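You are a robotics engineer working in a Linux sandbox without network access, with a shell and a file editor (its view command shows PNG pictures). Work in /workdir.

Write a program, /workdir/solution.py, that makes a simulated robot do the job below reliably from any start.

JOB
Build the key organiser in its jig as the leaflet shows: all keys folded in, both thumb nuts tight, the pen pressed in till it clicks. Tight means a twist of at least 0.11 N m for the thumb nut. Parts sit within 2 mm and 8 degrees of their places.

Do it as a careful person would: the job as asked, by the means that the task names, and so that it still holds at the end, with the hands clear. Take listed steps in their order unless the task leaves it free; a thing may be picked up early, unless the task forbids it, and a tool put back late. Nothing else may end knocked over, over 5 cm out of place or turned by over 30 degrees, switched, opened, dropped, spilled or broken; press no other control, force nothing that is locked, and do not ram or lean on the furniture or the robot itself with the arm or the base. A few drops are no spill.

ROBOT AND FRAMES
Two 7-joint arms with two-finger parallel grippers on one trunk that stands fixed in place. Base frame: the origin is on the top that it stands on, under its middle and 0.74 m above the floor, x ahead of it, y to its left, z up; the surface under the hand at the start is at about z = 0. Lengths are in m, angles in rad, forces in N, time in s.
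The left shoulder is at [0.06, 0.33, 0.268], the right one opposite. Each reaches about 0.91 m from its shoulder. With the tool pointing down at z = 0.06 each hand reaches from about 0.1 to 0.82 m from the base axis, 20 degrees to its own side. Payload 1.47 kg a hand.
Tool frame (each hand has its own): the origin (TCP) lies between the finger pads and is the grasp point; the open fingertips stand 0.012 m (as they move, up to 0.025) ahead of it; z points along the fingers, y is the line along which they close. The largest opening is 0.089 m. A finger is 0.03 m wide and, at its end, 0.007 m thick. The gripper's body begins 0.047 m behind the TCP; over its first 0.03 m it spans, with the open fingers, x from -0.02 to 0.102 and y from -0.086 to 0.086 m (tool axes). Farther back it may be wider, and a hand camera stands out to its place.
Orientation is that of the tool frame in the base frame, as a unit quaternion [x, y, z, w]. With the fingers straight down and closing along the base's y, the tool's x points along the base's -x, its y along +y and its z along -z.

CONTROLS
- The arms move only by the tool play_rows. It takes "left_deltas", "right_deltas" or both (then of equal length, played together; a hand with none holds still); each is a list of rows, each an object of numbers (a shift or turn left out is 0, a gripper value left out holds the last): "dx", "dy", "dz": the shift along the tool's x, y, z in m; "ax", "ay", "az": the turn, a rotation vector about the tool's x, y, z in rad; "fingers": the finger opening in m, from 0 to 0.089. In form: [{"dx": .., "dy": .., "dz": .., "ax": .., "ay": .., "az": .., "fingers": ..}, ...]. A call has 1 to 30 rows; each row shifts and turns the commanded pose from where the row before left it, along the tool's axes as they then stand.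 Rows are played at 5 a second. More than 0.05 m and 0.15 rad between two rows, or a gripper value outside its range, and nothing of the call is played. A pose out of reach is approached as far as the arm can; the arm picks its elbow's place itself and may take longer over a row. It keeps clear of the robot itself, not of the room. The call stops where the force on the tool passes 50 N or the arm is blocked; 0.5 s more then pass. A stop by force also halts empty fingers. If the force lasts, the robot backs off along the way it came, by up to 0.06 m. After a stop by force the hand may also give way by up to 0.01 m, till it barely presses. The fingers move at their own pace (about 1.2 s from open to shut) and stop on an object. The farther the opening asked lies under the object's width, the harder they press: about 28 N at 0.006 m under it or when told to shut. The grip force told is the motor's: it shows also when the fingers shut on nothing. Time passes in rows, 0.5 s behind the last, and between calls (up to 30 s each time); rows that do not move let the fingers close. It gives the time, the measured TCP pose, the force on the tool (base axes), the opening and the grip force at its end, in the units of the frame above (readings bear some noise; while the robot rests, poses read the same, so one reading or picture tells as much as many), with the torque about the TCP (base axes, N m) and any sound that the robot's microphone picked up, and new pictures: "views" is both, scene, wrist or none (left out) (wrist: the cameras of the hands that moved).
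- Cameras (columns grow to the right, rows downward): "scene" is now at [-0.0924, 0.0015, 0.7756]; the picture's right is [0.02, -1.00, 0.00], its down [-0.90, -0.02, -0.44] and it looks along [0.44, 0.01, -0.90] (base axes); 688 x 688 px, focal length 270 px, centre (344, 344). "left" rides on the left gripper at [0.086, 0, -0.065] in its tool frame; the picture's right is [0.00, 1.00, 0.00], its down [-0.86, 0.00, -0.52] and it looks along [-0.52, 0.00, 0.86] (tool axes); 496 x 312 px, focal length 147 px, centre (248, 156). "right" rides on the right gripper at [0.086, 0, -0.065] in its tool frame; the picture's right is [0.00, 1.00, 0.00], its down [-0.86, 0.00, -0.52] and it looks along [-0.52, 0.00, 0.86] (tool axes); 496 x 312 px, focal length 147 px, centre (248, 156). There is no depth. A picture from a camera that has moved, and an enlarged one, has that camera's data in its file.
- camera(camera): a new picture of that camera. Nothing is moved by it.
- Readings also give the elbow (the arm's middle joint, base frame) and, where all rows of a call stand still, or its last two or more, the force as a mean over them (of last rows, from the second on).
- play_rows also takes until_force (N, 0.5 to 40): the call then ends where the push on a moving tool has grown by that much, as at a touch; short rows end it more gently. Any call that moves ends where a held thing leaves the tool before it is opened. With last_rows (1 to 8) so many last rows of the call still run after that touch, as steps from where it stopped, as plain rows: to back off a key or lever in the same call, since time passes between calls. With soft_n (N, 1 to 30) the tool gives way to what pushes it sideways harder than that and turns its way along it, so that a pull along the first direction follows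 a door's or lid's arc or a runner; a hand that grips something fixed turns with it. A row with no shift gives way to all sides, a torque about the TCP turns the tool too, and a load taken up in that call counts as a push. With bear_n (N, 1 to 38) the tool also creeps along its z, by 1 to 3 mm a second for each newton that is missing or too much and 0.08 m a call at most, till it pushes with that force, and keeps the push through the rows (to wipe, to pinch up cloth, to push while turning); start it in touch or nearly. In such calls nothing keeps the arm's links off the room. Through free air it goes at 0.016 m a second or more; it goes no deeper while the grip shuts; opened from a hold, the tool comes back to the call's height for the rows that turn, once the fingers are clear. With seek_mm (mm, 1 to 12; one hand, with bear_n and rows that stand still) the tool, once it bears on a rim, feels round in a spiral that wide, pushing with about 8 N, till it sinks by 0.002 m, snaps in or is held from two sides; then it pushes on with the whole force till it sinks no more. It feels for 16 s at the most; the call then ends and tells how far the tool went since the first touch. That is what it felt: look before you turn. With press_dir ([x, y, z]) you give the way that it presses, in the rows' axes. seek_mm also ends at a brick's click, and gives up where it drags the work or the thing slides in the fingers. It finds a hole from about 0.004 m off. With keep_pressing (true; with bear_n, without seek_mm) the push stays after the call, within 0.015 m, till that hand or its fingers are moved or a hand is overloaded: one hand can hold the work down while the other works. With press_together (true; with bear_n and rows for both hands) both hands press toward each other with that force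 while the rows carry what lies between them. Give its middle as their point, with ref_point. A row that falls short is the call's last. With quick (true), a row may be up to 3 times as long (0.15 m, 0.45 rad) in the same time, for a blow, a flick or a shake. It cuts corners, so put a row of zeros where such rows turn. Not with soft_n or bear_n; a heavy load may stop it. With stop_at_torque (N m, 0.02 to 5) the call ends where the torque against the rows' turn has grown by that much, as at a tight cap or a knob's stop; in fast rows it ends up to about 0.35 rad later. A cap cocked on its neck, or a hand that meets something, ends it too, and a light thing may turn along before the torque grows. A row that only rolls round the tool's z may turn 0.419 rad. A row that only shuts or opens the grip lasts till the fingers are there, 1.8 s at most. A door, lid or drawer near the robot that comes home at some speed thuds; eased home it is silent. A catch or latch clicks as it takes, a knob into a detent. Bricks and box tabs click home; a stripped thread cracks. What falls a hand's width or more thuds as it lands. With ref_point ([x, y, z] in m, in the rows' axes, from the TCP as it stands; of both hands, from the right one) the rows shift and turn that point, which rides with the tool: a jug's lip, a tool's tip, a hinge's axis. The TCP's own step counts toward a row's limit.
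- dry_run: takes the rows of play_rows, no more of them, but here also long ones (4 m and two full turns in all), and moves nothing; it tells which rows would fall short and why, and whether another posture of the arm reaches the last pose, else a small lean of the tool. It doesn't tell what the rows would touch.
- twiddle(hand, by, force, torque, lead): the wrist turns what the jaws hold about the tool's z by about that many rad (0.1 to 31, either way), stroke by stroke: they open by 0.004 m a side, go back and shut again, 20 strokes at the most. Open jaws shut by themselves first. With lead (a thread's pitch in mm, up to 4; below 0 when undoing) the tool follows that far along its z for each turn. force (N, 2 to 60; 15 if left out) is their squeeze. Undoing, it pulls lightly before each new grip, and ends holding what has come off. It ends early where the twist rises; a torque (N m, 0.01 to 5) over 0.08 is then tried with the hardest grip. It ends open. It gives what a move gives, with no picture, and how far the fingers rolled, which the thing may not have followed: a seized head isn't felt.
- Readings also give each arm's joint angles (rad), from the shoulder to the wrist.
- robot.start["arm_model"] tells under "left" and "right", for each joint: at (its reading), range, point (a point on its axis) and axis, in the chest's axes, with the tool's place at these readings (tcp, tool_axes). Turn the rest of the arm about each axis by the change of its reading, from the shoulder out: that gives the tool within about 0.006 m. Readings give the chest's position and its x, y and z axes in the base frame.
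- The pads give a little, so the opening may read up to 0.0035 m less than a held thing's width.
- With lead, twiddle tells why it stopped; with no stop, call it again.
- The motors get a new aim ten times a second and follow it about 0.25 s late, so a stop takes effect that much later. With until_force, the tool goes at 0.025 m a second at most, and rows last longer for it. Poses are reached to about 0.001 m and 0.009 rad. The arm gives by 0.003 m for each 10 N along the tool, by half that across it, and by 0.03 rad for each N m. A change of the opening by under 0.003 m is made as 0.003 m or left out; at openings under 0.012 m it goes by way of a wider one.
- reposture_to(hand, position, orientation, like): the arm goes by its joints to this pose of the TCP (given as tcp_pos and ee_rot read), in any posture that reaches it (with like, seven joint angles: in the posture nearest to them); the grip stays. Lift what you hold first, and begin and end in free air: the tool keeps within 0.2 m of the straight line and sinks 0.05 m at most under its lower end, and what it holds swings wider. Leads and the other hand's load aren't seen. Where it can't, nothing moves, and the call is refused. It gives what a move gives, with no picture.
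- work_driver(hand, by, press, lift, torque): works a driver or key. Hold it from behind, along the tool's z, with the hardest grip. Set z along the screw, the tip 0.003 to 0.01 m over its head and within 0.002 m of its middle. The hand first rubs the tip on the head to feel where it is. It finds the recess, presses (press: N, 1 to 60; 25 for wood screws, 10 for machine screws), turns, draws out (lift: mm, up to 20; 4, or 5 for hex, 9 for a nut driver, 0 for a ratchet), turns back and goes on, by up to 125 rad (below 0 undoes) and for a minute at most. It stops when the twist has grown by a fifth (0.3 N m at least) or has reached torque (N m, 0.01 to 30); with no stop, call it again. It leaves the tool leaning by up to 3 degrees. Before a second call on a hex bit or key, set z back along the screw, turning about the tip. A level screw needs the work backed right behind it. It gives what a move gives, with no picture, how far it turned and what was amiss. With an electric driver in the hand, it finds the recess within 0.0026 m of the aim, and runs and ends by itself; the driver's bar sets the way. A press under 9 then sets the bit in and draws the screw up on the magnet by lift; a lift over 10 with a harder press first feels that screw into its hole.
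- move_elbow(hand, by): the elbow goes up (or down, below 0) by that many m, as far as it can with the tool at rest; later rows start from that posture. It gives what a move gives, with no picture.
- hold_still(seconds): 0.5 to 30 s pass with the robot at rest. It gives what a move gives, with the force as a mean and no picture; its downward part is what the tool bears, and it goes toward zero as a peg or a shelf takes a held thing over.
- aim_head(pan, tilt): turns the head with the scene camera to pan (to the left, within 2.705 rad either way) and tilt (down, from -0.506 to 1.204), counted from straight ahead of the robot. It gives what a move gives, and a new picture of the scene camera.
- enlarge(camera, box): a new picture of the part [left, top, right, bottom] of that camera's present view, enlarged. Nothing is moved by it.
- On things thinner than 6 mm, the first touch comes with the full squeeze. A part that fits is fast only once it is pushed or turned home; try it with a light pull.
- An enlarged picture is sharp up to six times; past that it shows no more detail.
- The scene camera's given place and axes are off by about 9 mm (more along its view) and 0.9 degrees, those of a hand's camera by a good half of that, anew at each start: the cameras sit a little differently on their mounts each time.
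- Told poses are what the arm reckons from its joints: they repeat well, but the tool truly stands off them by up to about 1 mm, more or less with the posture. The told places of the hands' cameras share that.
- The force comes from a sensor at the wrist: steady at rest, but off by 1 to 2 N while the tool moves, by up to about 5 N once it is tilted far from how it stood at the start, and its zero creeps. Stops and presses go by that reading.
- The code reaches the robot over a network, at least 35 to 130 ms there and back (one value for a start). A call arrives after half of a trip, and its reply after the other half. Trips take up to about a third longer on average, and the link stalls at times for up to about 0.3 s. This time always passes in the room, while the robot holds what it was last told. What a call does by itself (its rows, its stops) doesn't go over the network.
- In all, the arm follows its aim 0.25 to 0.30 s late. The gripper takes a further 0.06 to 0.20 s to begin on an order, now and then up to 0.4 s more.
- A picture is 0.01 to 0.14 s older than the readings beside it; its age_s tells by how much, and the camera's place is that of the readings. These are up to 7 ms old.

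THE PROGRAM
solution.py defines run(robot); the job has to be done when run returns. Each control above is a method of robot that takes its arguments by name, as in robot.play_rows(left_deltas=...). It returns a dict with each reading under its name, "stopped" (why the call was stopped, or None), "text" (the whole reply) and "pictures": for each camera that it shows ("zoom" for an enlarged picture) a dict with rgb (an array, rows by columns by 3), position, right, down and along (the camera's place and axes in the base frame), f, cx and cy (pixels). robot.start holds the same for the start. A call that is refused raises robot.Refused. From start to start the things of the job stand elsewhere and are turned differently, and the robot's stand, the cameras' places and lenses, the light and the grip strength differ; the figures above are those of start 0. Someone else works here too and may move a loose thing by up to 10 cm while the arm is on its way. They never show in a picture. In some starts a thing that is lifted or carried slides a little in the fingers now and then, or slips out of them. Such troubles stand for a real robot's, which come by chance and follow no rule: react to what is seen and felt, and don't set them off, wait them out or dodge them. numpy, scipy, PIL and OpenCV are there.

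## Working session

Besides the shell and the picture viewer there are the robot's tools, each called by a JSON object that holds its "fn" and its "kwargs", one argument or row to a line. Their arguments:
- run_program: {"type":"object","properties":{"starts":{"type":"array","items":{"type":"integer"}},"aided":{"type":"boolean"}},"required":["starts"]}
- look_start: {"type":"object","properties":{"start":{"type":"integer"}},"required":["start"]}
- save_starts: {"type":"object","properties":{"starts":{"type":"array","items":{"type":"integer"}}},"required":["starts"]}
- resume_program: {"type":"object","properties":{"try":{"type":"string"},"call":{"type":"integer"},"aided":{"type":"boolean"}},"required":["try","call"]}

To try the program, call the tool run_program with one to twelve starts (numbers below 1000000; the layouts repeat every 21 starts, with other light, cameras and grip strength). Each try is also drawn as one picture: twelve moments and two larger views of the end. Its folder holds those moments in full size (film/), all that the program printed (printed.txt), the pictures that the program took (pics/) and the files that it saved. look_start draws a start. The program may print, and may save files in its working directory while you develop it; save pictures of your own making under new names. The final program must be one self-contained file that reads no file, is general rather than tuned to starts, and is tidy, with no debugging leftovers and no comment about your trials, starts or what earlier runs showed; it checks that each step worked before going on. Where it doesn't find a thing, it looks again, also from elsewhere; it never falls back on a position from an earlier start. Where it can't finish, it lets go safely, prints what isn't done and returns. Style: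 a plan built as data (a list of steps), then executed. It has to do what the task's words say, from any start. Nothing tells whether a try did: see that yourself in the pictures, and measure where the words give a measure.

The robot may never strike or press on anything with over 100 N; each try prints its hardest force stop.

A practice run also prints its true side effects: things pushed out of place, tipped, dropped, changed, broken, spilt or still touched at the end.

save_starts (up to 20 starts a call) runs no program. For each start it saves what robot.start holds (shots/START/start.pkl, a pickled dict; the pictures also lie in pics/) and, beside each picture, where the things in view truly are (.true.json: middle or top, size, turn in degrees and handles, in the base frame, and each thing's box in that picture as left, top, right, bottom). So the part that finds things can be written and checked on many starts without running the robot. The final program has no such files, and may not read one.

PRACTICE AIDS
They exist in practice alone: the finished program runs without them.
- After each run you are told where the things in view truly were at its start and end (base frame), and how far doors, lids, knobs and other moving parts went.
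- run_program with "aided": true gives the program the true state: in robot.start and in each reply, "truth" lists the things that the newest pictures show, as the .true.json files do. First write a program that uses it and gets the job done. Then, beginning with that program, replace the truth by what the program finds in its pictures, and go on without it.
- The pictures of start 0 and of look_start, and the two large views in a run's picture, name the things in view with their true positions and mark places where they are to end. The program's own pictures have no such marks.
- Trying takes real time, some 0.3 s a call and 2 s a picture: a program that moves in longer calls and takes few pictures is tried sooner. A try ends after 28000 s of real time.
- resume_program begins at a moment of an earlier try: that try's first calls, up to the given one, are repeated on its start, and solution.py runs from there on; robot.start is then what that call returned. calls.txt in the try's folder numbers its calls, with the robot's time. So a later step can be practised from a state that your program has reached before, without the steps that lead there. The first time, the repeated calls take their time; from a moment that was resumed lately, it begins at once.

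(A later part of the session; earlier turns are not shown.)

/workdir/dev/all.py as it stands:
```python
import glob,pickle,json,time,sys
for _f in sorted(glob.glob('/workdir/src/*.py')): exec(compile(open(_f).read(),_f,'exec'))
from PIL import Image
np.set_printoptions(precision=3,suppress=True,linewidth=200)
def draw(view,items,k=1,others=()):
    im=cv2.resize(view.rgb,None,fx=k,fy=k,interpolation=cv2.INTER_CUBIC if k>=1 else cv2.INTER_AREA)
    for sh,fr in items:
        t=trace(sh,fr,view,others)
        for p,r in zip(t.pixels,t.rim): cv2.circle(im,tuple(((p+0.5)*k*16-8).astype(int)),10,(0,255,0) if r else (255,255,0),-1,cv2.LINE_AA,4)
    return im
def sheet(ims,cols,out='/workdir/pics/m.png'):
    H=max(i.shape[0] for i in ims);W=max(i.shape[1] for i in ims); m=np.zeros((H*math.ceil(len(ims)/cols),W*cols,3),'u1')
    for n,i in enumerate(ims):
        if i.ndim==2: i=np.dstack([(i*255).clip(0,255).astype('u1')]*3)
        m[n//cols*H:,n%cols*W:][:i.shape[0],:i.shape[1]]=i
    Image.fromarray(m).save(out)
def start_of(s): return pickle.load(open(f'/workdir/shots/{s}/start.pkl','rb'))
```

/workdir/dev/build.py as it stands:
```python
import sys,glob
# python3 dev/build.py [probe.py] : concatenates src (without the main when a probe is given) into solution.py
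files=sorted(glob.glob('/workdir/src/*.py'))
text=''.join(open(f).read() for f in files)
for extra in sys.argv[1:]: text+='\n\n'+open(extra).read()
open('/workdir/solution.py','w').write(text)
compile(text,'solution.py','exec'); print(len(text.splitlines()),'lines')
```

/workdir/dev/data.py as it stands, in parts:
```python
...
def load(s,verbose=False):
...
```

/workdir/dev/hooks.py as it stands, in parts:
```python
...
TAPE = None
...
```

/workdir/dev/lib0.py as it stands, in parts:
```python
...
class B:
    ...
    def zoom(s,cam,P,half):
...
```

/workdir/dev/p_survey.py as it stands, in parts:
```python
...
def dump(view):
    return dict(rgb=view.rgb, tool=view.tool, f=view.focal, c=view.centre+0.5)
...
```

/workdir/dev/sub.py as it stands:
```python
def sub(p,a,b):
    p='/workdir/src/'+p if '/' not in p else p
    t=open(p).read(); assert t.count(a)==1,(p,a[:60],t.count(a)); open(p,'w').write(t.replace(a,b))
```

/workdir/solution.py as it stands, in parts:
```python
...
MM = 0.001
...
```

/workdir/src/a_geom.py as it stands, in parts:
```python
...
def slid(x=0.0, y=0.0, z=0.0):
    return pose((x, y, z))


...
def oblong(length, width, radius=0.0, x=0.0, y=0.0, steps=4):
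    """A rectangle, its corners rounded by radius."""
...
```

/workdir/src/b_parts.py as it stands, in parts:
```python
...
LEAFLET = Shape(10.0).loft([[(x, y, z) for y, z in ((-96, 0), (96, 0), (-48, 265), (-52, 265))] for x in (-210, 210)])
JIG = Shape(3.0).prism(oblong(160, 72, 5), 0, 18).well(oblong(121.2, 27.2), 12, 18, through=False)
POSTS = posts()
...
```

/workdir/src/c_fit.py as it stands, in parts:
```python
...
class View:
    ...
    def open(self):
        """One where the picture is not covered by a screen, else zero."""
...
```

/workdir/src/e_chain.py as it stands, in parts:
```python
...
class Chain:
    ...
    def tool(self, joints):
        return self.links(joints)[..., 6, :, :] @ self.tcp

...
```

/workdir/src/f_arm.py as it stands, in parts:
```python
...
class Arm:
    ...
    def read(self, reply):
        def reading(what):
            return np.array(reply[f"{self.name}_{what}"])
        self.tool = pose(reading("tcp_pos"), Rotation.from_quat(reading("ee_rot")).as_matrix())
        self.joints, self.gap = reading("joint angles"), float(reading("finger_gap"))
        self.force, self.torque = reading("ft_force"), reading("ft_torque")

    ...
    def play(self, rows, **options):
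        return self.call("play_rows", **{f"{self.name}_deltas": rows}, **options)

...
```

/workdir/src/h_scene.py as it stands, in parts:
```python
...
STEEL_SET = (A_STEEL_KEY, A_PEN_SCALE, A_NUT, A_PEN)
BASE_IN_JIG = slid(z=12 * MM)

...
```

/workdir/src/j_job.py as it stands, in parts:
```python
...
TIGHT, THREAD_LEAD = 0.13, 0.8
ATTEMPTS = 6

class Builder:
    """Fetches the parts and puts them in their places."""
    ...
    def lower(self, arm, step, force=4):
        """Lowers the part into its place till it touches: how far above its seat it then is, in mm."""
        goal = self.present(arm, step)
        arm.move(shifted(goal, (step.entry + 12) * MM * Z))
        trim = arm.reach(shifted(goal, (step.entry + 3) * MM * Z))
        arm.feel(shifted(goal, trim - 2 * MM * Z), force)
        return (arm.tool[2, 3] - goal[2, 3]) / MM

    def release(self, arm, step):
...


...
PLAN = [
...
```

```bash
        print("   seen", round(seen.merit, 2), (offset_of(seen.frame, thing.frame) / ([MM] * 3 + [DEG] * 3)).round(1))

    def drop_in(self, arm, step):
        """For the post scale, which goes into the pocket as far as the fingers let it and sinks the rest."""
        if self.lower(arm, step, 3) > step.entry - 1.2:
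            arm.move(shifted(arm.aim, 10 * MM * Z))
            raise Trouble("the post scale caught on the pocket's rim")
        self.release(arm, step)

    def slide_on(self, arm, step):
        """For parts that go down over the posts."""
        if self.lower(arm, step) > step.entry - 4:
            arm.move(shifted(arm.aim, 10 * MM * Z))
            raise Trouble(f"the {step.kind.name} missed the post")
        self.release(arm, step)

    def screw_on(self, arm, step):
        print("   nut height", self.lower(arm, step, 3))
        thing, arm.held = arm.held, None
        for _ in range(5):
            reply = arm.call("twiddle", hand=arm.name, by=31, force=25, torque=TIGHT, lead=THREAD_LEAD)
            print(reply["text"][:400], (arm.tool @ thing.grip)[2, 3] - self.seats(step)[0][2, 3])
            if reply["stopped"]:
                break
        arm.held = thing
        self.release(arm, step)

    def press_in(self, arm, step):
        print("   pen height", self.lower(arm, step, 3))
        reply = arm.play(arm.rows([shifted(arm.aim, -12 * MM * Z)], 2 * MM), until_force=25)
        print(reply["text"], (arm.tool @ arm.held.grip)[2, 3] - self.seats(step)[0][2, 3])
        self.release(arm, step)

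    def finish(self):
        """Sets down what is still held and takes both hands clear."""
        for arm in self.arms:
            try:
                if arm.held:
                    self.lay_down(arm)
                arm.move(shifted(arm.aim, Z * max(0.15 - arm.aim[2, 3], 0.001)))
            except (Trouble, Dropped) as trouble:
                print(trouble)


# ---------------------------------------------------------------- the plan

Step = namedtuple("Step", "words kind seat entry method")


def seat_at(post, height):
    """A pose on the post scale, in mm: on one of its posts with x pointing inward, or (post 0) in its middle."""
    return level(np.array([post * POST_AT, 0, height]) * MM, math.pi * (post > 0))


def over_posts(words, kind, height, posts=(0,)):
    return [Step(words, kind, seat_at(post, height), POST_TOP - height, Builder.slide_on) for post in posts]


PLAN = [
    Step("lay the post scale in the jig's pocket", A_POST_SCALE, seat_at(0, 0), 6, Builder.drop_in),
    *over_posts("put a brass key on its post, folded in", A_BRASS_KEY, 6, (1, -1)),
    *over_posts("put the liner on the posts", A_LINER, 8.2),
    *over_posts("put a steel key on its post, folded in", A_STEEL_KEY, 10.2, (1, -1)),
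    *over_posts("put a spacer ring on its post", A_RING, 12.4, (1, -1)),
    *over_posts("put the pen scale on the posts, slot up", A_PEN_SCALE, 15.4),
    *[Step("screw a thumb nut on tight", A_NUT, seat_at(post, 29.4), 8.6, Builder.screw_on) for post in (1, -1)],
    Step("press the pen in till it clicks", A_PEN, seat_at(0, 21.9), 4.5, Builder.press_in),
]


def run(robot):
    builder, left = Builder(robot, PLAN), list(PLAN)
    try:
        builder.scene.survey()
        while left and builder.do(left[0]):
            print("done:", left.pop(0).words)
    except Trouble as trouble:
        print(trouble)
    builder.finish()
    for step in left:
        print("NOT DONE:", step.words)
E
cat > dev/hooks.py <<'E'
# dev only: records every reply, can replay a recording, prints diagnostics
import pickle, time, traceback, os, zlib
np.set_printoptions(precision=2, suppress=True, linewidth=200)
REPLAY = None  # (path, number of calls)
U6 = np.array([MM] * 3 + [DEG] * 3)
class Tape:
    def __init__(s, robot, old=None, upto=0):
        s.robot, s.log, s.old, s.upto = robot, [], old, upto
        s.Refused = robot.Refused
        s.start = old['start'] if old else robot.start
        s.truth = []
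    def __getattr__(s, name):
        def f(**a):
            n = len(s.log)
            if s.old and n < s.upto:
                nm, _, r = s.old['log'][n]
                if nm != name: raise SystemExit(f'replay differs at call {n + 1}: {nm} vs {name}')
            else:
                try: r = getattr(s.robot, name)(**a)
                except s.Refused as e: r = str(e)
            s.log.append((name, a, r))
            if isinstance(r, str): print(f'  #{n + 1} {name} refused: {r[:200]}'); raise s.Refused(r)
            if r.get('truth'): s.truth = r['truth']
            if r.get('stopped') and 'until_force' not in a: print(f'  #{n + 1} {name} stopped: {r["stopped"]}')
            for k in r:
                if 'sound' in k and r[k]: print(f'  #{n + 1} sound: {r[k]}')
            return r
        return f
TAPE = None
def wrap(cls, name, after):
    f = getattr(cls, name)
    def g(*a, **k):
        r = f(*a, **k); after(r, *a, **k); return r
    setattr(cls, name, g)
def no(): return f'  #{len(TAPE.log)}'
def brief(t): return f'{t.kind.name[:7]} {t.merit:.2f} {(t.centre * 1000).round().astype(int).tolist()} t{tilt_of(t.frame) / DEG:.0f}'
wrap(Scene, 'find_fixtures', lambda r, s: print(no(), 'fixtures', [brief(t) for t in [s.jig] + s.boards + s.mover.standing]))
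wrap(Scene, 'take_stock', lambda r, s, c, kinds, v: print(no(), 'stock', [brief(t) for t in s.loose if t.kind in kinds]))
wrap(Scene, 'confirm', lambda r, s, arm, t: print(no(), 'confirm', arm.name, brief(t), len(t.views)))
wrap(Builder, 'go_over', lambda r, s, *a: print(no(), 'over', r[0].name, r[1].use, f'cost {r[1].cost:.1f} w{r[1].hold.width / MM:.0f} lean{math.acos(min(1, -r[1].tool[2, 2])) / DEG:.0f}', 'floor' * bool(r[1].on_floor), r[0].joints))
wrap(Builder, 'close_on', lambda r, s, arm, t, h: print(no(), f'closed gap {arm.gap / MM:.1f} F', arm.force, 'grip-plan', offset_of(t.grip, inverse(h.tool)) / U6))
_sh = Builder.sight_held
def sight_held(s, arm, view):
    before = arm.held.grip; _sh(s, arm, view)
    print(no(), 'held', offset_of(arm.held.grip, before) / U6, f'{likeness(arm.held.kind, arm.held.frame, [view]):.2f} gap {arm.gap / MM:.1f}')
Builder.sight_held = sight_held
_sj = Scene.sight_jig
def sight_jig(s, view):
    before = s.jig.frame; r = _sj(s, view)
    print(no(), 'jig', r, offset_of(s.jig.frame, before) / U6, f'z{s.jig.frame[2, 3] / MM:.1f} sup {support(JIG, s.jig.frame, [view], s.screens())[0]:.2f}',
          *(('posts', (inverse(s.jig.frame) @ s.base)[:2, 3] / MM, round(yaw_of(inverse(s.jig.frame) @ s.base) / DEG, 2), np.round(support(POSTS, s.base, [view], s.screens(s.built[0])), 2)) if s.built and r else ()))
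    return r
Scene.sight_jig = sight_jig
wrap(Builder, 'lower', lambda r, s, arm, step, *a: print(no(), f'lowered to {r:.1f} of {step.entry:.1f} F', arm.force, 'off', (inverse(s.scene.base @ step.seat) @ arm.held.frame)[:2, 3] / MM, f't={TAPE.log[-1][2]["time_s"]}'))
_run = run
def run(robot):
    global TAPE
    TAPE = Tape(robot, *((pickle.load(open(REPLAY[0], 'rb')), REPLAY[1]) if REPLAY else ()))
    t = time.process_time()
    try: _run(TAPE)
    except BaseException: traceback.print_exc(); print(traceback.format_exc()[-1500:])
    finally:
        print('calls', len(TAPE.log), 'cpu', round(time.process_time() - t))
        if not getattr(robot, 'offline', 0): pickle.dump(dict(start=TAPE.start, log=TAPE.log), open('tape.pkl', 'wb'))
E
export OMP_NUM_THREADS=1; cat > /tmp/b.py <<'E'
t0=__import__('time').time()
exec(open('/workdir/dev/det.py').read())
print('import',time.time()-t0,{k.name:(len(v),sum(h.fits for h in v)) for k,v in HOLDS.items()})
bd=level((0.3,0,TABLE),-90*DEG); S=[(BRASS_BOARD,bd)]; tb=lambda k,r:(lambda f:shifted(f,Z*(TABLE-apply(f,k.shape.points)[:,2].min())))(pose((0.3,0.3,0),r))
for kind,fr in [(A_BRASS_KEY,bd@level((0.0-0.04,-0.03,0.016))),(A_LINER,bd@level((0,0.02,0.016))),(A_RING,bd@level((0.048,-0.03,0.016))),(A_POST_SCALE,bd@level((0,0.07,0.016))),(A_BRASS_KEY,tb(A_BRASS_KEY,np.eye(3))),
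   (A_NUT,tb(A_NUT,np.eye(3))),(A_NUT,tb(A_NUT,turn(Y,52*DEG))),(A_NUT,tb(A_NUT,turn(Y,90*DEG))),(A_PEN,tb(A_PEN,np.eye(3))),(A_PEN,tb(A_PEN,turn(X,90*DEG))),(A_PEN,tb(A_PEN,turn(X,49*DEG))),(A_PEN,tb(A_PEN,turn(X,177*DEG)))]:
    t0=time.time(); th=Thing(kind,kind.tidy(fr)); O=options_for(th,S)
    print(kind.name,round(tilt_of(fr)/DEG),len(O),f'{time.time()-t0:.1f}s',[(o.use,round(float(o.cost),2),round(o.hold.width/MM),round(math.acos(min(1,-o.tool[2,2]))/DEG),bool(o.on_floor))+((round(tilt_of(laid(th,inverse(o.hold.tool))[0])/DEG),round(laid(th,inverse(o.hold.tool))[1]/MM,1)) if o.use==LAY else ()) for o in O[:5:2]])
E
python3 /tmp/b.py
```

```text
import 0.8925261497497559 {'post scale': (420, np.int64(180)), 'brass key': (320, np.int64(208)), 'steel key': (320, np.int64(208)), 'liner': (600, np.int64(360)), 'spacer ring': (900, np.int64(588)), 'pen scale': (450, np.int64(370)), 'thumb nut': (1436, np.int64(36)), 'pen': (1140, np.int64(12))}
brass key 0 20 0.4s [('fit', 0.0, 22, 0, False), ('fit', 1.11, 22, 18, False), ('fit', 1.11, 22, 18, False)]
liner 0 18 0.9s [('fit', 0.0, 26, 0, False), ('fit', 1.18, 26, 18, False), ('fit', 1.18, 26, 18, False)]
spacer ring 0 108 1.2s [('fit', 0.0, 18, 0, False), ('fit', 0.0, 18, 0, False), ('fit', 0.3, 18, 0, False)]
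post scale 0 70 0.4s [('fit', 0.16, 26, 0, False), ('fit', 1.2, 5, 0, False), ('fit', 1.2, 5, 0, False)]
brass key 0 4 0.0s [('fit', 0.96, 22, 0, True), ('fit', 2.16, 8, 0, True)]
thumb nut 0 88 0.0s [('fit', 0.0, 20, 0, False), ('fit', 0.0, 20, 0, False), ('fit', 0.0, 20, 0, False)]
thumb nut 52 23 0.0s [('lay', 4.24, 20, 12, False, 2, np.float64(0.1)), ('lay', 4.31, 20, 22, False, 0, np.float64(0.3)), ('lay', 4.33, 20, 18, False, 0, 0.0)]
thumb nut 90 23 0.0s [('lay', 4.92, 20, 30, False, 22, 0.0), ('lay', 5.06, 20, 40, True, 12, np.float64(0.7)), ('lay', 5.26, 20, 20, False, 32, 0.0)]
pen 0 16 0.2s [('fit', 0.0, 6, 0, False), ('lay', 4.13, 6, 18, False, 0, 0.0), ('lay', 4.13, 6, 18, False, 0, 0.0)]
pen 90 6 0.1s [('pass', 1.87, 62, 0, True), ('pass', 2.27, 62, 10, True), ('lay', 7.59, 62, 0, True, 52, np.float64(1.6))]
pen 49 4 0.0s [('lay', 5.41, 62, 1, True, 12, np.float64(1.7)), ('lay', 9.34, 62, 9, True, 2, np.float64(13.9))]
pen 177 18 0.3s [('pass', 1.5, 62, 3, False), ('pass', 1.52, 62, 7, False), ('pass', 1.57, 62, 13, False)]
```

```bash
cd /workdir; python3 dev/build.py dev/hooks.py
```

```text
1952 lines
```

{"fn": "run_program", "kwargs": {
  "starts": [0],
  "aided": true
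}}

```text
start 0: the program ran to its end; ended at 136 s after 136 calls; force stops 0; side effects: none; picture: runs/010_start0/film.png
truly, at the start (base frame, m): key jig middle [0.259, 0.101, 0.009], turned -45.0 degrees; post scale middle [0.359, 0.305, 0.03], turned -81.0 degrees; brass door key middle [0.28, 0.358, 0.017], turned -90.0 degrees; brass door key middle [0.235, 0.358, 0.017], turned -90.0 degrees; steel door key middle [0.28, -0.182, 0.017], turned -90.0 degrees; steel door key middle [0.235, -0.182, 0.017], turned -90.0 degrees; liner plate middle [0.33, 0.33, 0.017], turned -90.0 degrees; spacer ring middle [0.28, 0.282, 0.018], turned -90.0 degrees; spacer ring middle [0.235, 0.282, 0.018], turned -90.0 degrees; pen scale middle [0.38, -0.21, 0.02], turned -90.0 degrees; thumb nut middle [0.197, -0.19, 0.008], turned -164.0 degrees; thumb nut middle [0.199, -0.272, 0.01], turned 180.0 degrees; mini pen middle [0.33, -0.209, 0.015], turned -90.0 degrees; key organiser leaflet middle [0.535, 0.118, 0.133], turned -92.0 degrees; key organiser parts board middle [0.31, 0.33, 0.009], turned -90.0 degrees; key organiser parts board middle [0.31, -0.21, 0.008], turned -90.0 degrees
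truly, at the end (base frame, m): key jig middle [0.259, 0.101, 0.009], turned -45.0 degrees; post scale middle [0.259, 0.101, 0.029], turned 135.0 degrees; brass door key middle [0.22, -0.04, 0.001], turned -60.0 degrees; brass door key middle [0.235, 0.358, 0.017], turned -90.0 degrees; steel door key middle [0.28, -0.182, 0.017], turned -90.0 degrees; steel door key middle [0.235, -0.182, 0.017], turned -90.0 degrees; liner plate middle [0.33, 0.33, 0.017], turned -90.0 degrees; spacer ring middle [0.28, 0.282, 0.018], turned -90.0 degrees; spacer ring middle [0.235, 0.282, 0.018], turned -90.0 degrees; pen scale middle [0.38, -0.21, 0.02], turned -90.0 degrees; thumb nut middle [0.197, -0.19, 0.008], turned -164.0 degrees; thumb nut middle [0.199, -0.272, 0.01], turned 180.0 degrees; mini pen middle [0.33, -0.209, 0.015], turned -90.0 degrees; key organiser parts board middle [0.31, -0.21, 0.008], turned -90.0 degrees; key organiser leaflet middle [0.535, 0.118, 0.133], turned -92.0 degrees; key organiser parts board middle [0.31, 0.33, 0.009], turned -90.0 degrees
0.02] -0.09 [  0.7 132. ]
   seen 2.37 [ 0.  -0.   2.7 -0.1 -0.1  0. ]
done: lay the post scale in the jig's pocket
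  #56 over left fit cost 0.0 w22 lean0  [-0.18 -0.7  -0.02  3.05 -0.02  0.78 -1.75]
  #57 confirm left brass k 2.26 [281, 359, 18] t0 3
  #60 closed gap 22.1 F [ 0.1 -0.1 -0.3] grip-plan [ 0.07  0.03 -0.03 -0.07  0.1   0.07]
  #67 held [-0.54  0.12  0.82 -0.75 -1.22 -0.24] 1.91 gap 22.1
  #67 jig True [ 0.23 -0.   -0.16  0.    0.02  0.04] z-0.1 sup 0.69 posts [0.06 0.21] 0.02 [  0.49 132.  ]
  #70 lowered to 26.4 of 26.0 F [ 0.2 -0.2 -0.4] off [0.19 0.34] t=90.4
the brass key missed the post
  #77 held [-0.12 -0.    0.15  0.22 -0.24  0.01] 1.85 gap 22.1
  #77 jig True [ 0.31  0.13 -0.05  0.04 -0.01 -0.09] z-0.2 sup 0.68 posts [-0.54  0.2 ] -0.05 [  0.53 132.  ]
  #81 lowered to 27.1 of 26.0 F [ 0.1 -0.2  0.8] off [0.82 0.2 ] t=97.2
the brass key missed the post
  #88 held [-0.01 -0.    0.02  0.1  -0.05  0.02] 1.88 gap 22.1
  #88 jig True [-0.28  0.12  0.11  0.02  0.01  0.02] z-0.1 sup 0.69 posts [-0.51  0.22] -0.02 [  0.52 132.  ]
  #91 lowered to 25.8 of 26.0 F [ 0.   0.1 -0.4] off [-0.42 -0.19] t=103.4
the brass key missed the post
  #98 held [-0.    0.    0.   -0.04  0.01 -0.01] 1.92 gap 22.1
  #98 jig True [ 0.06 -0.15 -0.22  0.01  0.01  0.01] z-0.3 sup 0.66 posts [-0.59  0.29] -0.02 [  0.54 132.  ]
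  #103 lowered to 26.9 of 26.0 F [-0.1 -0.3  0.7] off [ 0.88 -0.5 ] t=111.2
the brass key missed the post
  #110 held [-0.03 -0.    0.03  0.   -0.1   0.02] 1.90 gap 22.1
  #110 jig True [ 0.03 -0.09 -0.1  -0.12 -0.01 -0.02] z-0.4 sup 0.68 posts [-0.74  0.27] -0.2 [  0.54 132.  ]
  #113 lowered to 27.0 of 26.0 F [ 0.1 -0.2 -0.1] off [ 0.26 -0.06] t=117.3
the brass key missed the post
  #120 held [-0.03  0.    0.   -0.09 -0.16 -0.01] 1.87 gap 22.1
  #120 jig True [ 0.15  0.19  0.07  0.03 -0.02  0.  ] z-0.3 sup 0.69 posts [-0.4   0.15] 0.1 [  0.53 132.  ]
  #125 lowered to 26.2 of 26.0 F [-0.1  0.2 -0.3] off [-0.54 -0.33] t=125.3
the brass key missed the post
NOT DONE: put a brass key on its post, folded in
NOT DONE: put a brass key on its post, folded in
NOT DONE: put the liner on the posts
NOT DONE: put a steel key on its post, folded in
NOT DONE: put a steel key on its post, folded in
NOT DONE: put a spacer ring on its post
NOT DONE: put a spacer ring on its post
NOT DONE: put the pen scale on the posts, slot up
NOT DONE: screw a thumb nut on tight
NOT DONE: screw a thumb nut on tight
NOT DONE: press the pen in till it clicks
calls 136 cpu 43
```

```bash
cd /workdir; head -14 runs/010_start0/printed.txt | cut -c1-330; cat > dev/tape.py <<'E'
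exec(open('/workdir/dev/all.py').read())
def tape(r): 
    d=glob.glob(f'/workdir/runs/{r}*/tape.pkl')[0]; return pickle.load(open(d,'rb'))
def show(T,a,b,h=None,n=260):
    for i in range(a-1,min(b,len(T['log']))):
        nm,ar,r=T['log'][i]
        if isinstance(r,str): print(i+1,nm,'REFUSED',r[:n]); continue
        if nm in('enlarge','dry_run'): continue
        k=h or ('left' if 'left_deltas' in ar or ar.get('hand')=='left' else 'right')
        rows=ar.get(k+'_deltas',[])
        print(i+1,nm,k[0],len(rows),{a:b for a,b in ar.items() if 'deltas' not in a and a not in('hand','position','orientation','like')},r['time_s'],np.array(r[k+'_tcp_pos'])*1000,'F',r[k+'_ft_force'],'T',r[k+'_ft_torque'],'g',round(r[k+'_finger_gap']*1000,1),(r['stopped'] or '')[:n])
def pics(T,idx,k=1): return [cv2.resize(T['log'][i-1][2]['pictures']['zoom']['rgb'],None,fx=k,fy=k,interpolation=cv2.INTER_AREA) for i in idx]
E
cat > /tmp/b.py <<'E'
exec(open('/workdir/dev/tape.py').read())
T=tape('010'); show(T,36,82); print(T['log'][69][2]['text'])
sheet(pics(T,[i+1 for i in range(50,67) if T['log'][i][0]=='enlarge'][-8:],0.75),4)
E
python3 /tmp/b.py
```

```text
  #12 fixtures ['jig 0.93 [262, 100, 10] t0', 'parts b 1.14 [333, 310, 4] t0', 'parts b 1.33 [312, -210, 5] t0', 'leaflet 0.77 [537, 118, 133] t0']
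  #24 stock ['spacer  2.46 [236, 283, 18] t0', 'spacer  2.45 [281, 283, 19] t0', 'liner 2.25 [331, 331, 18] t0', 'post sc 2.25 [360, 305, 30] t17', 'brass k 2.00 [281, 358, 18] t0', 'brass k 1.93 [236, 359, 18] t0']
  #24 stock ['steel k 2.53 [281, -182, 18] t0', 'steel k 2.49 [236, -182, 19] t0', 'pen sca 2.41 [380, -210, 21] t0', 'thumb n 2.39 [197, -190, 8] t21', 'thumb n 2.10 [199, -272, 9] t51', 'pen 2.05 [331, -209, 15] t5']
  #26 over left fit cost 0.7 w26 lean17 floor [ 0.11 -0.05  0.03  2.47  0.05  1.02  1.84]
  #29 confirm left post sc 2.38 [360, 305, 30] t17 3
  #32 closed gap 26.0 F [ 0.2 -0.3 -0.1] grip-plan [ 0.11 -0.2   0.18  0.29 -0.02 -0.14]
  #44 held [-0.75  0.28  0.94  0.53 -0.88  0.27] 2.35 gap 26.0
  #44 jig True [-2.52  0.56 -0.47  0.2  -0.16  0.08] z0.0 sup 0.62
  #49 lowered to 4.4 of 6.0 F [-0.1 -0.1  0.4] off [-0.16  0.44] t=70.3
  #54 jig True [-0.33 -0.18  0.02 -0.18  0.23 -0.06] z0.0 sup 0.71 posts [-0.06  0.02] -0.09 [  0.7 132. ]
   seen 2.37 [ 0.  -0.   2.7 -0.1 -0.1  0. ]
done: lay the post scale in the jig's pocket
  #56 over left fit cost 0.0 w22 lean0  [-0.18 -0.7  -0.02  3.05 -0.02  0.78 -1.75]
  #57 confirm left brass k 2.26 [281, 359, 18] t0 3Traceback (most recent call last):
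  File "/tmp/b.py", line 2, in <module>
    T=tape('010'); show(T,36,82); print(T['log'][69][2]['text'])
  File "<string>", line 3, in tape
IndexError: list index out of range
```

View /workdir/pics/m.png

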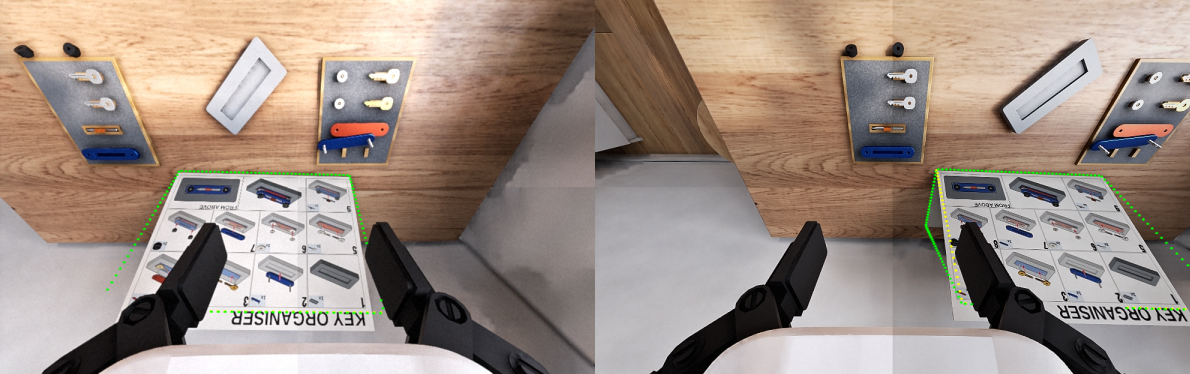

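```bash
cd /workdir; ls -la runs/010_start0 | head; ls runs/010_start0/pics | wc -l; du -sh runs/010_start0/pics; ls -la runs/009_start2/log.pkl; tail -3 runs/010_start0/printed.txt; ls runs/010_start0/pics | sed -n '40,60p' | tr '\n' ' '; cat runs/010_start0/pics/$(ls runs/010_start0/pics | grep json | sed -n 30p) | head -c 600
```

```text
total 1428
drwxr-xr-x  4 agent agent    4096 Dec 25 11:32 .
drwxr-xr-x 21 agent agent    4096 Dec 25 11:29 ..
-rw-r--r--  1 agent agent    2712 Jan  1  1970 calls.txt
drwxr-xr-x  2 agent agent    4096 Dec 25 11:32 film
-rw-r--r--  1 agent agent 1333736 Jan  1  1970 film.png
drwxr-xr-x  2 agent agent    4096 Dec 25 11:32 pics
-rw-r--r--  1 agent agent    3598 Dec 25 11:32 printed.txt
-rw-r--r--  1 agent agent   98702 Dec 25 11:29 solution.py
106
13M	runs/010_start0/pics
-rw-r--r-- 1 agent agent 9294713 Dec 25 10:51 runs/009_start2/log.pkl
NOT DONE: screw a thumb nut on tight
NOT DONE: press the pen in till it clicks
calls 136 cpu 43
025_zoom.png 026_zoom.json 026_zoom.png 031_zoom.json 031_zoom.png 032_zoom.json 032_zoom.png 042_zoom.json 042_zoom.png 043_zoom.json 043_zoom.png 044_zoom.json 044_zoom.png 045_zoom.json 045_zoom.png 046_zoom.json 046_zoom.png 047_zoom.json 047_zoom.png 048_zoom.json 048_zoom.png {"position": [0.3061, 0.0907, 0.159], "right": [-0.7145, -0.6996, 0.003], "down": [-0.5993, 0.6144, 0.5131], "along": [-0.3609, 0.3648, -0.8583], "f": 588.5, "cx": 440.0, "cy": -312.0, "age_s": 0.025}
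```

```bash
cd /workdir; sed -n '8,75p' runs/010_start0/calls.txt | awk '{printf "%s:%s ",$1,substr($4,1,4)}'; echo; ls runs/010_start0/pics | grep png | tr '\n' ' ' | sed 's/_zoom.png//g'; python3 - <<'E'
from PIL import Image
import numpy as np
ims=[np.array(Image.open(f'/workdir/runs/010_start0/pics/{i:03d}_zoom.png').convert('RGB')) for i in (68,69,70,71)]
Image.fromarray(np.vstack([np.hstack(ims[:2]),np.hstack(ims[2:])])).save('/workdir/pics/m.png')
E
```

```text
8:enla 9:enla 10:enla 11:enla 12:enla 13:repo 14:enla 15:enla 16:repo 17:enla 18:enla 19:repo 20:enla 21:enla 22:repo 23:enla 24:enla 25:repo 26:dry_ 27:play 28:enla 29:enla 30:play 31:play 32:play 33:play 34:play 35:repo 36:dry_ 37:enla 38:enla 39:enla 40:enla 41:enla 42:enla 43:enla 44:enla 45:play 46:play 47:play 48:play 49:play 50:play 51:play 52:enla 53:enla 54:enla 55:repo 56:dry_ 57:enla 58:play 59:play 60:play 61:play 62:play 63:repo 64:dry_ 65:enla 66:enla 67:enla 68:play 69:play 70:play 71:play 72:play 73:repo 74:dry_ 75:enla 
000_left.png 000_right.png 000_scene.png 003 004 005 006 007 008 009 010 011 012 015 016 018 019 022 023 025 026 031 032 042 043 044 045 046 047 048 049 058 059 060 064 073 074 075 085 086 087 097 098 099 108 109 110 121 122 123 132 133 134 Traceback (most recent call last):
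  File "<stdin>", line 3, in <module>
    fp = builtins.open(filename, "rb")
FileNotFoundError: [Errno 2] No such file or directory: '/workdir/runs/010_start0/pics/068_zoom.png'
```

```bash
cd /workdir; python3 - <<'E'
exec(open('/workdir/dev/sub.py').read())
sub('/workdir/dev/hooks.py',"pickle.dump(dict(start=TAPE.start, log=TAPE.log), open('tape.pkl', 'wb'))","""
            for nm, a, r in TAPE.log:
                if nm == 'enlarge': r['pictures']['zoom']['rgb'] = None
            pickle.dump(dict(start=TAPE.start, log=TAPE.log), open('tape.pkl', 'wb'))""")
sub('/workdir/dev/tape.py',"return pickle.load(open(d,'rb'))","""T=pickle.load(open(d,'rb'))
    for r,f in zip([r for nm,a,r in T['log'] if nm=='enlarge'],sorted(glob.glob(d[:-8]+'pics/*zoom.png'),key=lambda f:int(f.split('/')[-1].split('_')[0]))): r['pictures']['zoom']['rgb']=np.array(Image.open(f).convert('RGB'))
    return T""")
from PIL import Image
import numpy as np
ims=[np.array(Image.open(f'/workdir/runs/010_start0/pics/{i:03d}_zoom.png').convert('RGB')) for i in (73,74,75,58,59,60)]
Image.fromarray(np.hstack([np.vstack(ims[:3]),np.vstack(ims[3:])])).save('/workdir/pics/m.png')
E
```

```text
(no output)
```

View /workdir/pics/m.png

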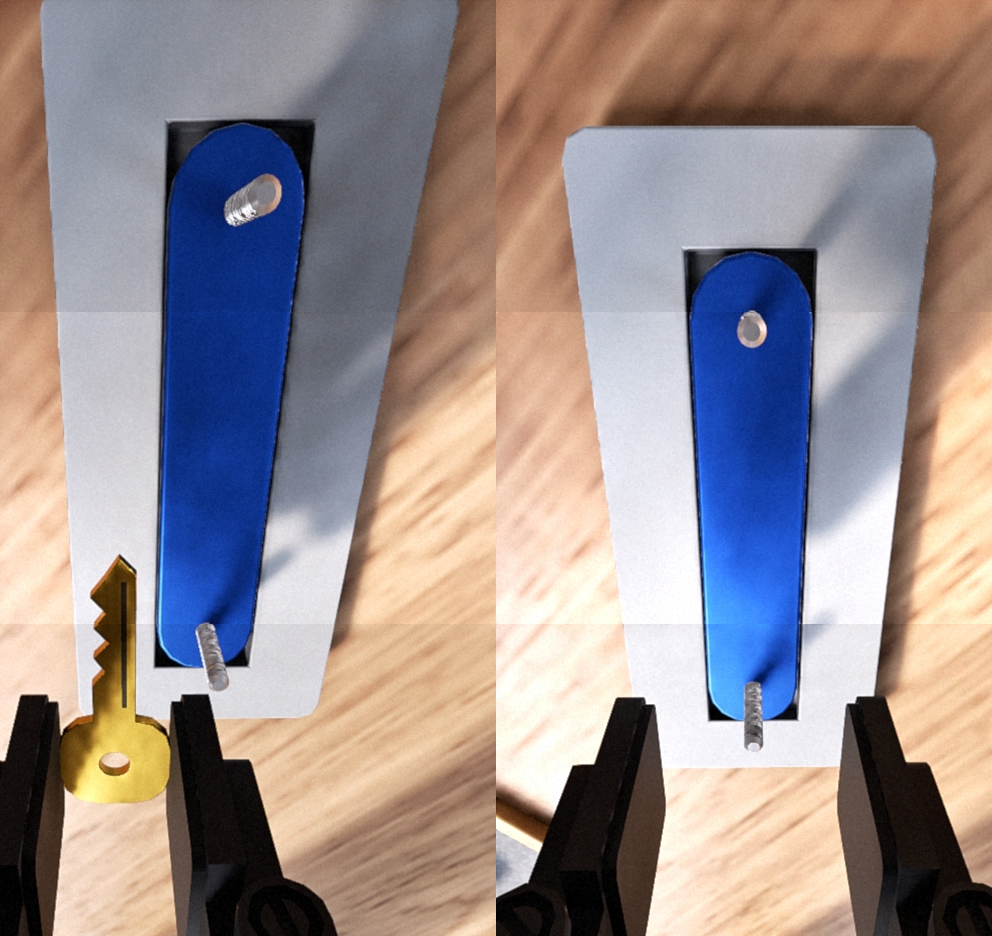

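```bash
cd /workdir; python3 - <<'E'
exec(open('/workdir/dev/sub.py').read())
sub('h_scene.py','slid(z=12 * MM)','slid(z=13 * MM)')
sub('b_parts.py','oblong(121.2, 27.2), 12, 18','oblong(121.2, 27.2), 13, 18')
sub('j_job.py','seat_at(0, 0), 6,','seat_at(0, 0), 5,')
sub('j_job.py','''        return (arm.tool[2, 3] - goal[2, 3]) / MM
''','''        if (arm.tool[2, 3] - goal[2, 3]) / MM > step.entry - 4 and step.method is Builder.slide_on:
            print("   first", (arm.tool[:3, 3] - goal[:3, 3]) / MM)
            print("   ", arm.play([{}] * 2, bear_n=6, seek_mm=3, press_dir=(-arm.tool[2, :3]).tolist())["text"][:200])
            arm.aim = arm.tool
        return (arm.tool[2, 3] - goal[2, 3]) / MM
''')
sub('j_job.py','ATTEMPTS = 6','ATTEMPTS = 3')
E
python3 dev/build.py dev/hooks.py
```

```text
1959 lines
```

{"fn": "run_program", "kwargs": {
  "starts": [0],
  "aided": true
}}

```text
start 0: the program ran to its end; ended at 173 s after 129 calls; force stops 0; side effects: none; picture: runs/011_start0/film.png
truly, at the start (base frame, m): key jig middle [0.259, 0.101, 0.009], turned -45.0 degrees; post scale middle [0.359, 0.305, 0.03], turned -81.0 degrees; brass door key middle [0.28, 0.358, 0.017], turned -90.0 degrees; brass door key middle [0.235, 0.358, 0.017], turned -90.0 degrees; steel door key middle [0.28, -0.182, 0.017], turned -90.0 degrees; steel door key middle [0.235, -0.182, 0.017], turned -90.0 degrees; liner plate middle [0.33, 0.33, 0.017], turned -90.0 degrees; spacer ring middle [0.28, 0.282, 0.018], turned -90.0 degrees; spacer ring middle [0.235, 0.282, 0.018], turned -90.0 degrees; pen scale middle [0.38, -0.21, 0.02], turned -90.0 degrees; thumb nut middle [0.197, -0.19, 0.008], turned -164.0 degrees; thumb nut middle [0.199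, -0.272, 0.01], turned 180.0 degrees; mini pen middle [0.33, -0.209, 0.015], turned -90.0 degrees; key organiser leaflet middle [0.535, 0.118, 0.133], turned -92.0 degrees; key organiser parts board middle [0.31, 0.33, 0.009], turned -90.0 degrees; key organiser parts board middle [0.31, -0.21, 0.008], turned -90.0 degrees
truly, at the end (base frame, m): key jig middle [0.259, 0.102, 0.009], turned -46.0 degrees; post scale middle [0.259, 0.102, 0.029], turned 134.0 degrees; brass door key middle [0.238, 0.125, 0.021], turned -45.0 degrees; brass door key middle [0.281, 0.079, 0.021], turned 134.0 degrees; steel door key middle [0.28, -0.182, 0.017], turned -90.0 degrees; steel door key middle [0.235, -0.182, 0.017], turned -90.0 degrees; liner plate middle [0.27, 0.17, 0.001], turned -49.0 degrees; spacer ring middle [0.28, 0.282, 0.018], turned -90.0 degrees; spacer ring middle [0.235, 0.282, 0.018], turned -90.0 degrees; pen scale middle [0.38, -0.21, 0.02], turned -90.0 degrees; thumb nut middle [0.197, -0.19, 0.008], turned -164.0 degrees; thumb nut middle [0.199, -0.272, 0.01], turned 180.0 degrees; mini pen middle [0.33, -0.209, 0.015], turned -90.0 degrees; key organiser parts board middle [0.31, 0.33, 0.009], turned -90.0 degrees; key organiser leaflet middle [0.535, 0.118, 0.133], turned -92.0 degrees; key organiser parts board middle [0.31, -0.21, 0.008], turned -90.0 degrees
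0.4 -0.1] grip-plan [ 0.2   0.03 -0.32 -0.07  0.06 -0.  ]
  #68 held [-0.38  0.12  0.72 -0.15 -1.    0.51] 1.89 gap 22.1
  #68 jig True [-0.1  -0.23  0.18 -0.05 -0.04  0.03] z-0.3 sup 0.63 posts [ 0.2  -0.18] 0.3 [  0.54 132.  ]
   first [ 0.24 -0.07 25.22]
  #72 play_rows stopped: stopped in row 2 (left hand): it sank and bears again, or is held from two sides; the commanded pose is now the measured one
    time_s: 102.7
left_tcp_pos: [0.226, 0.1359, 0.0456]
left_ee_rot: [0.925, -0.38, 0.012, 0.006]
left_ft_force: [-0.1, -0.5, -0.3]
left_mean force: [-0.83, 0.37, 3.91]
left_ft_torque: [0.07, -0.03, 0.0]

  #72 lowered to 3.3 of 26.0 F [-0.1 -0.5 -0.3] off [-1.23  0.97] t=102.7
  #77 jig True [ 0.25  0.78  0.16  0.02  0.08 -0.44] z-0.1 sup 0.69 posts [0.4  0.32] -0.3 [  0.67 120.  ]
   seen 2.17 [-0.2  0.7  0.5 -0.  -0.1  1. ]
done: put a brass key on its post, folded in
  #80 over right fit cost 1.1 w22 lean18  [ 1.32  0.79 -0.02  1.38  0.14  0.68 -0.36]
  #82 confirm right brass k 1.97 [235, 358, 17] t0 3
  #87 closed gap 22.1 F [-0.1 -0.1  0.6] grip-plan [-0.56 -0.04 -0.22  0.13 -0.04 -0.07]
  #94 held [-0.92 -0.03  0.23 -0.41 -0.47 -0.58] 2.30 gap 22.1
  #94 jig True [-0.82  1.25 -0.57  0.08  0.12  0.22] z-0.7 sup 0.68 posts [0.38 0.3 ] -0.31 [  0.85 110.  ]
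  #97 lowered to 4.6 of 26.0 F [-0.1  0.3  0.7] off [ 0.   -0.14] t=131.4
  #101 jig True [-0.27 -0.27 -0.3  -0.11 -0.11  0.11] z-1.0 sup 0.66 posts [0.52 0.07] -0.55 [  0.85 109.  ]
   seen 2.34 [ 0.6  0.1  0.6 -0.  -0.1 -0.1]
done: put a brass key on its post, folded in
  #103 over left fit cost 0.0 w26 lean0  [ 0.01 -0.46 -0.01  2.92 -0.02  0.69 -1.55]
  #106 confirm left liner 2.25 [330, 331, 17] t0 3
  #109 closed gap 26.0 F [ 0.4 -0.4  0. ] grip-plan [ 0.29  0.02  0.15 -0.06  0.12 -0.13]
  #113 reposture_to stopped: stopped (left hand): the held thing left the tool; the commanded pose is now the measured one
the liner slipped out of the fingers
  #120 stock ['liner 2.52 [271, 170, 0] t0']
there is no room to take the liner
  #127 stock ['liner 2.56 [271, 170, 0] t0']
there is no room to take the liner
NOT DONE: put the liner on the posts
NOT DONE: put a steel key on its post, folded in
NOT DONE: put a steel key on its post, folded in
NOT DONE: put a spacer ring on its post
NOT DONE: put a spacer ring on its post
NOT DONE: put the pen scale on the posts, slot up
NOT DONE: screw a thumb nut on tight
NOT DONE: screw a thumb nut on tight
NOT DONE: press the pen in till it clicks
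calls 129 cpu 61
```

```bash
cd /workdir && ls && ls src dev runs && wc -l src/*.py
```

```text
dev
pics
runs
shots
show_truth.py
solution.py
src
start0
dev:
all.py
ba.py
build.py
data.py
det.py
hooks.py
lib0.py
m1.py
m2.py
m3.py
meas.py
mont.py
p_survey.py
rect0.py
sub.py
tape.py

runs:
002_start0
003_start0
004_start0
005_start0
006_start0
007_start0
008_start0
008_start17
009_start11
009_start12
009_start13
009_start14
009_start16
009_start19
009_start2
009_start6
009_start8
009_start9
010_start0
011_start0

src:
a_geom.py
b_parts.py
c_fit.py
d_kinds.py
e_chain.py
f_arm.py
g_motion.py
h_scene.py
i_holds.py
j_job.py
  252 src/a_geom.py
   96 src/b_parts.py
  300 src/c_fit.py
  193 src/d_kinds.py
   82 src/e_chain.py
  166 src/f_arm.py
  142 src/g_motion.py
  219 src/h_scene.py
  140 src/i_holds.py
  300 src/j_job.py
 1890 total
```

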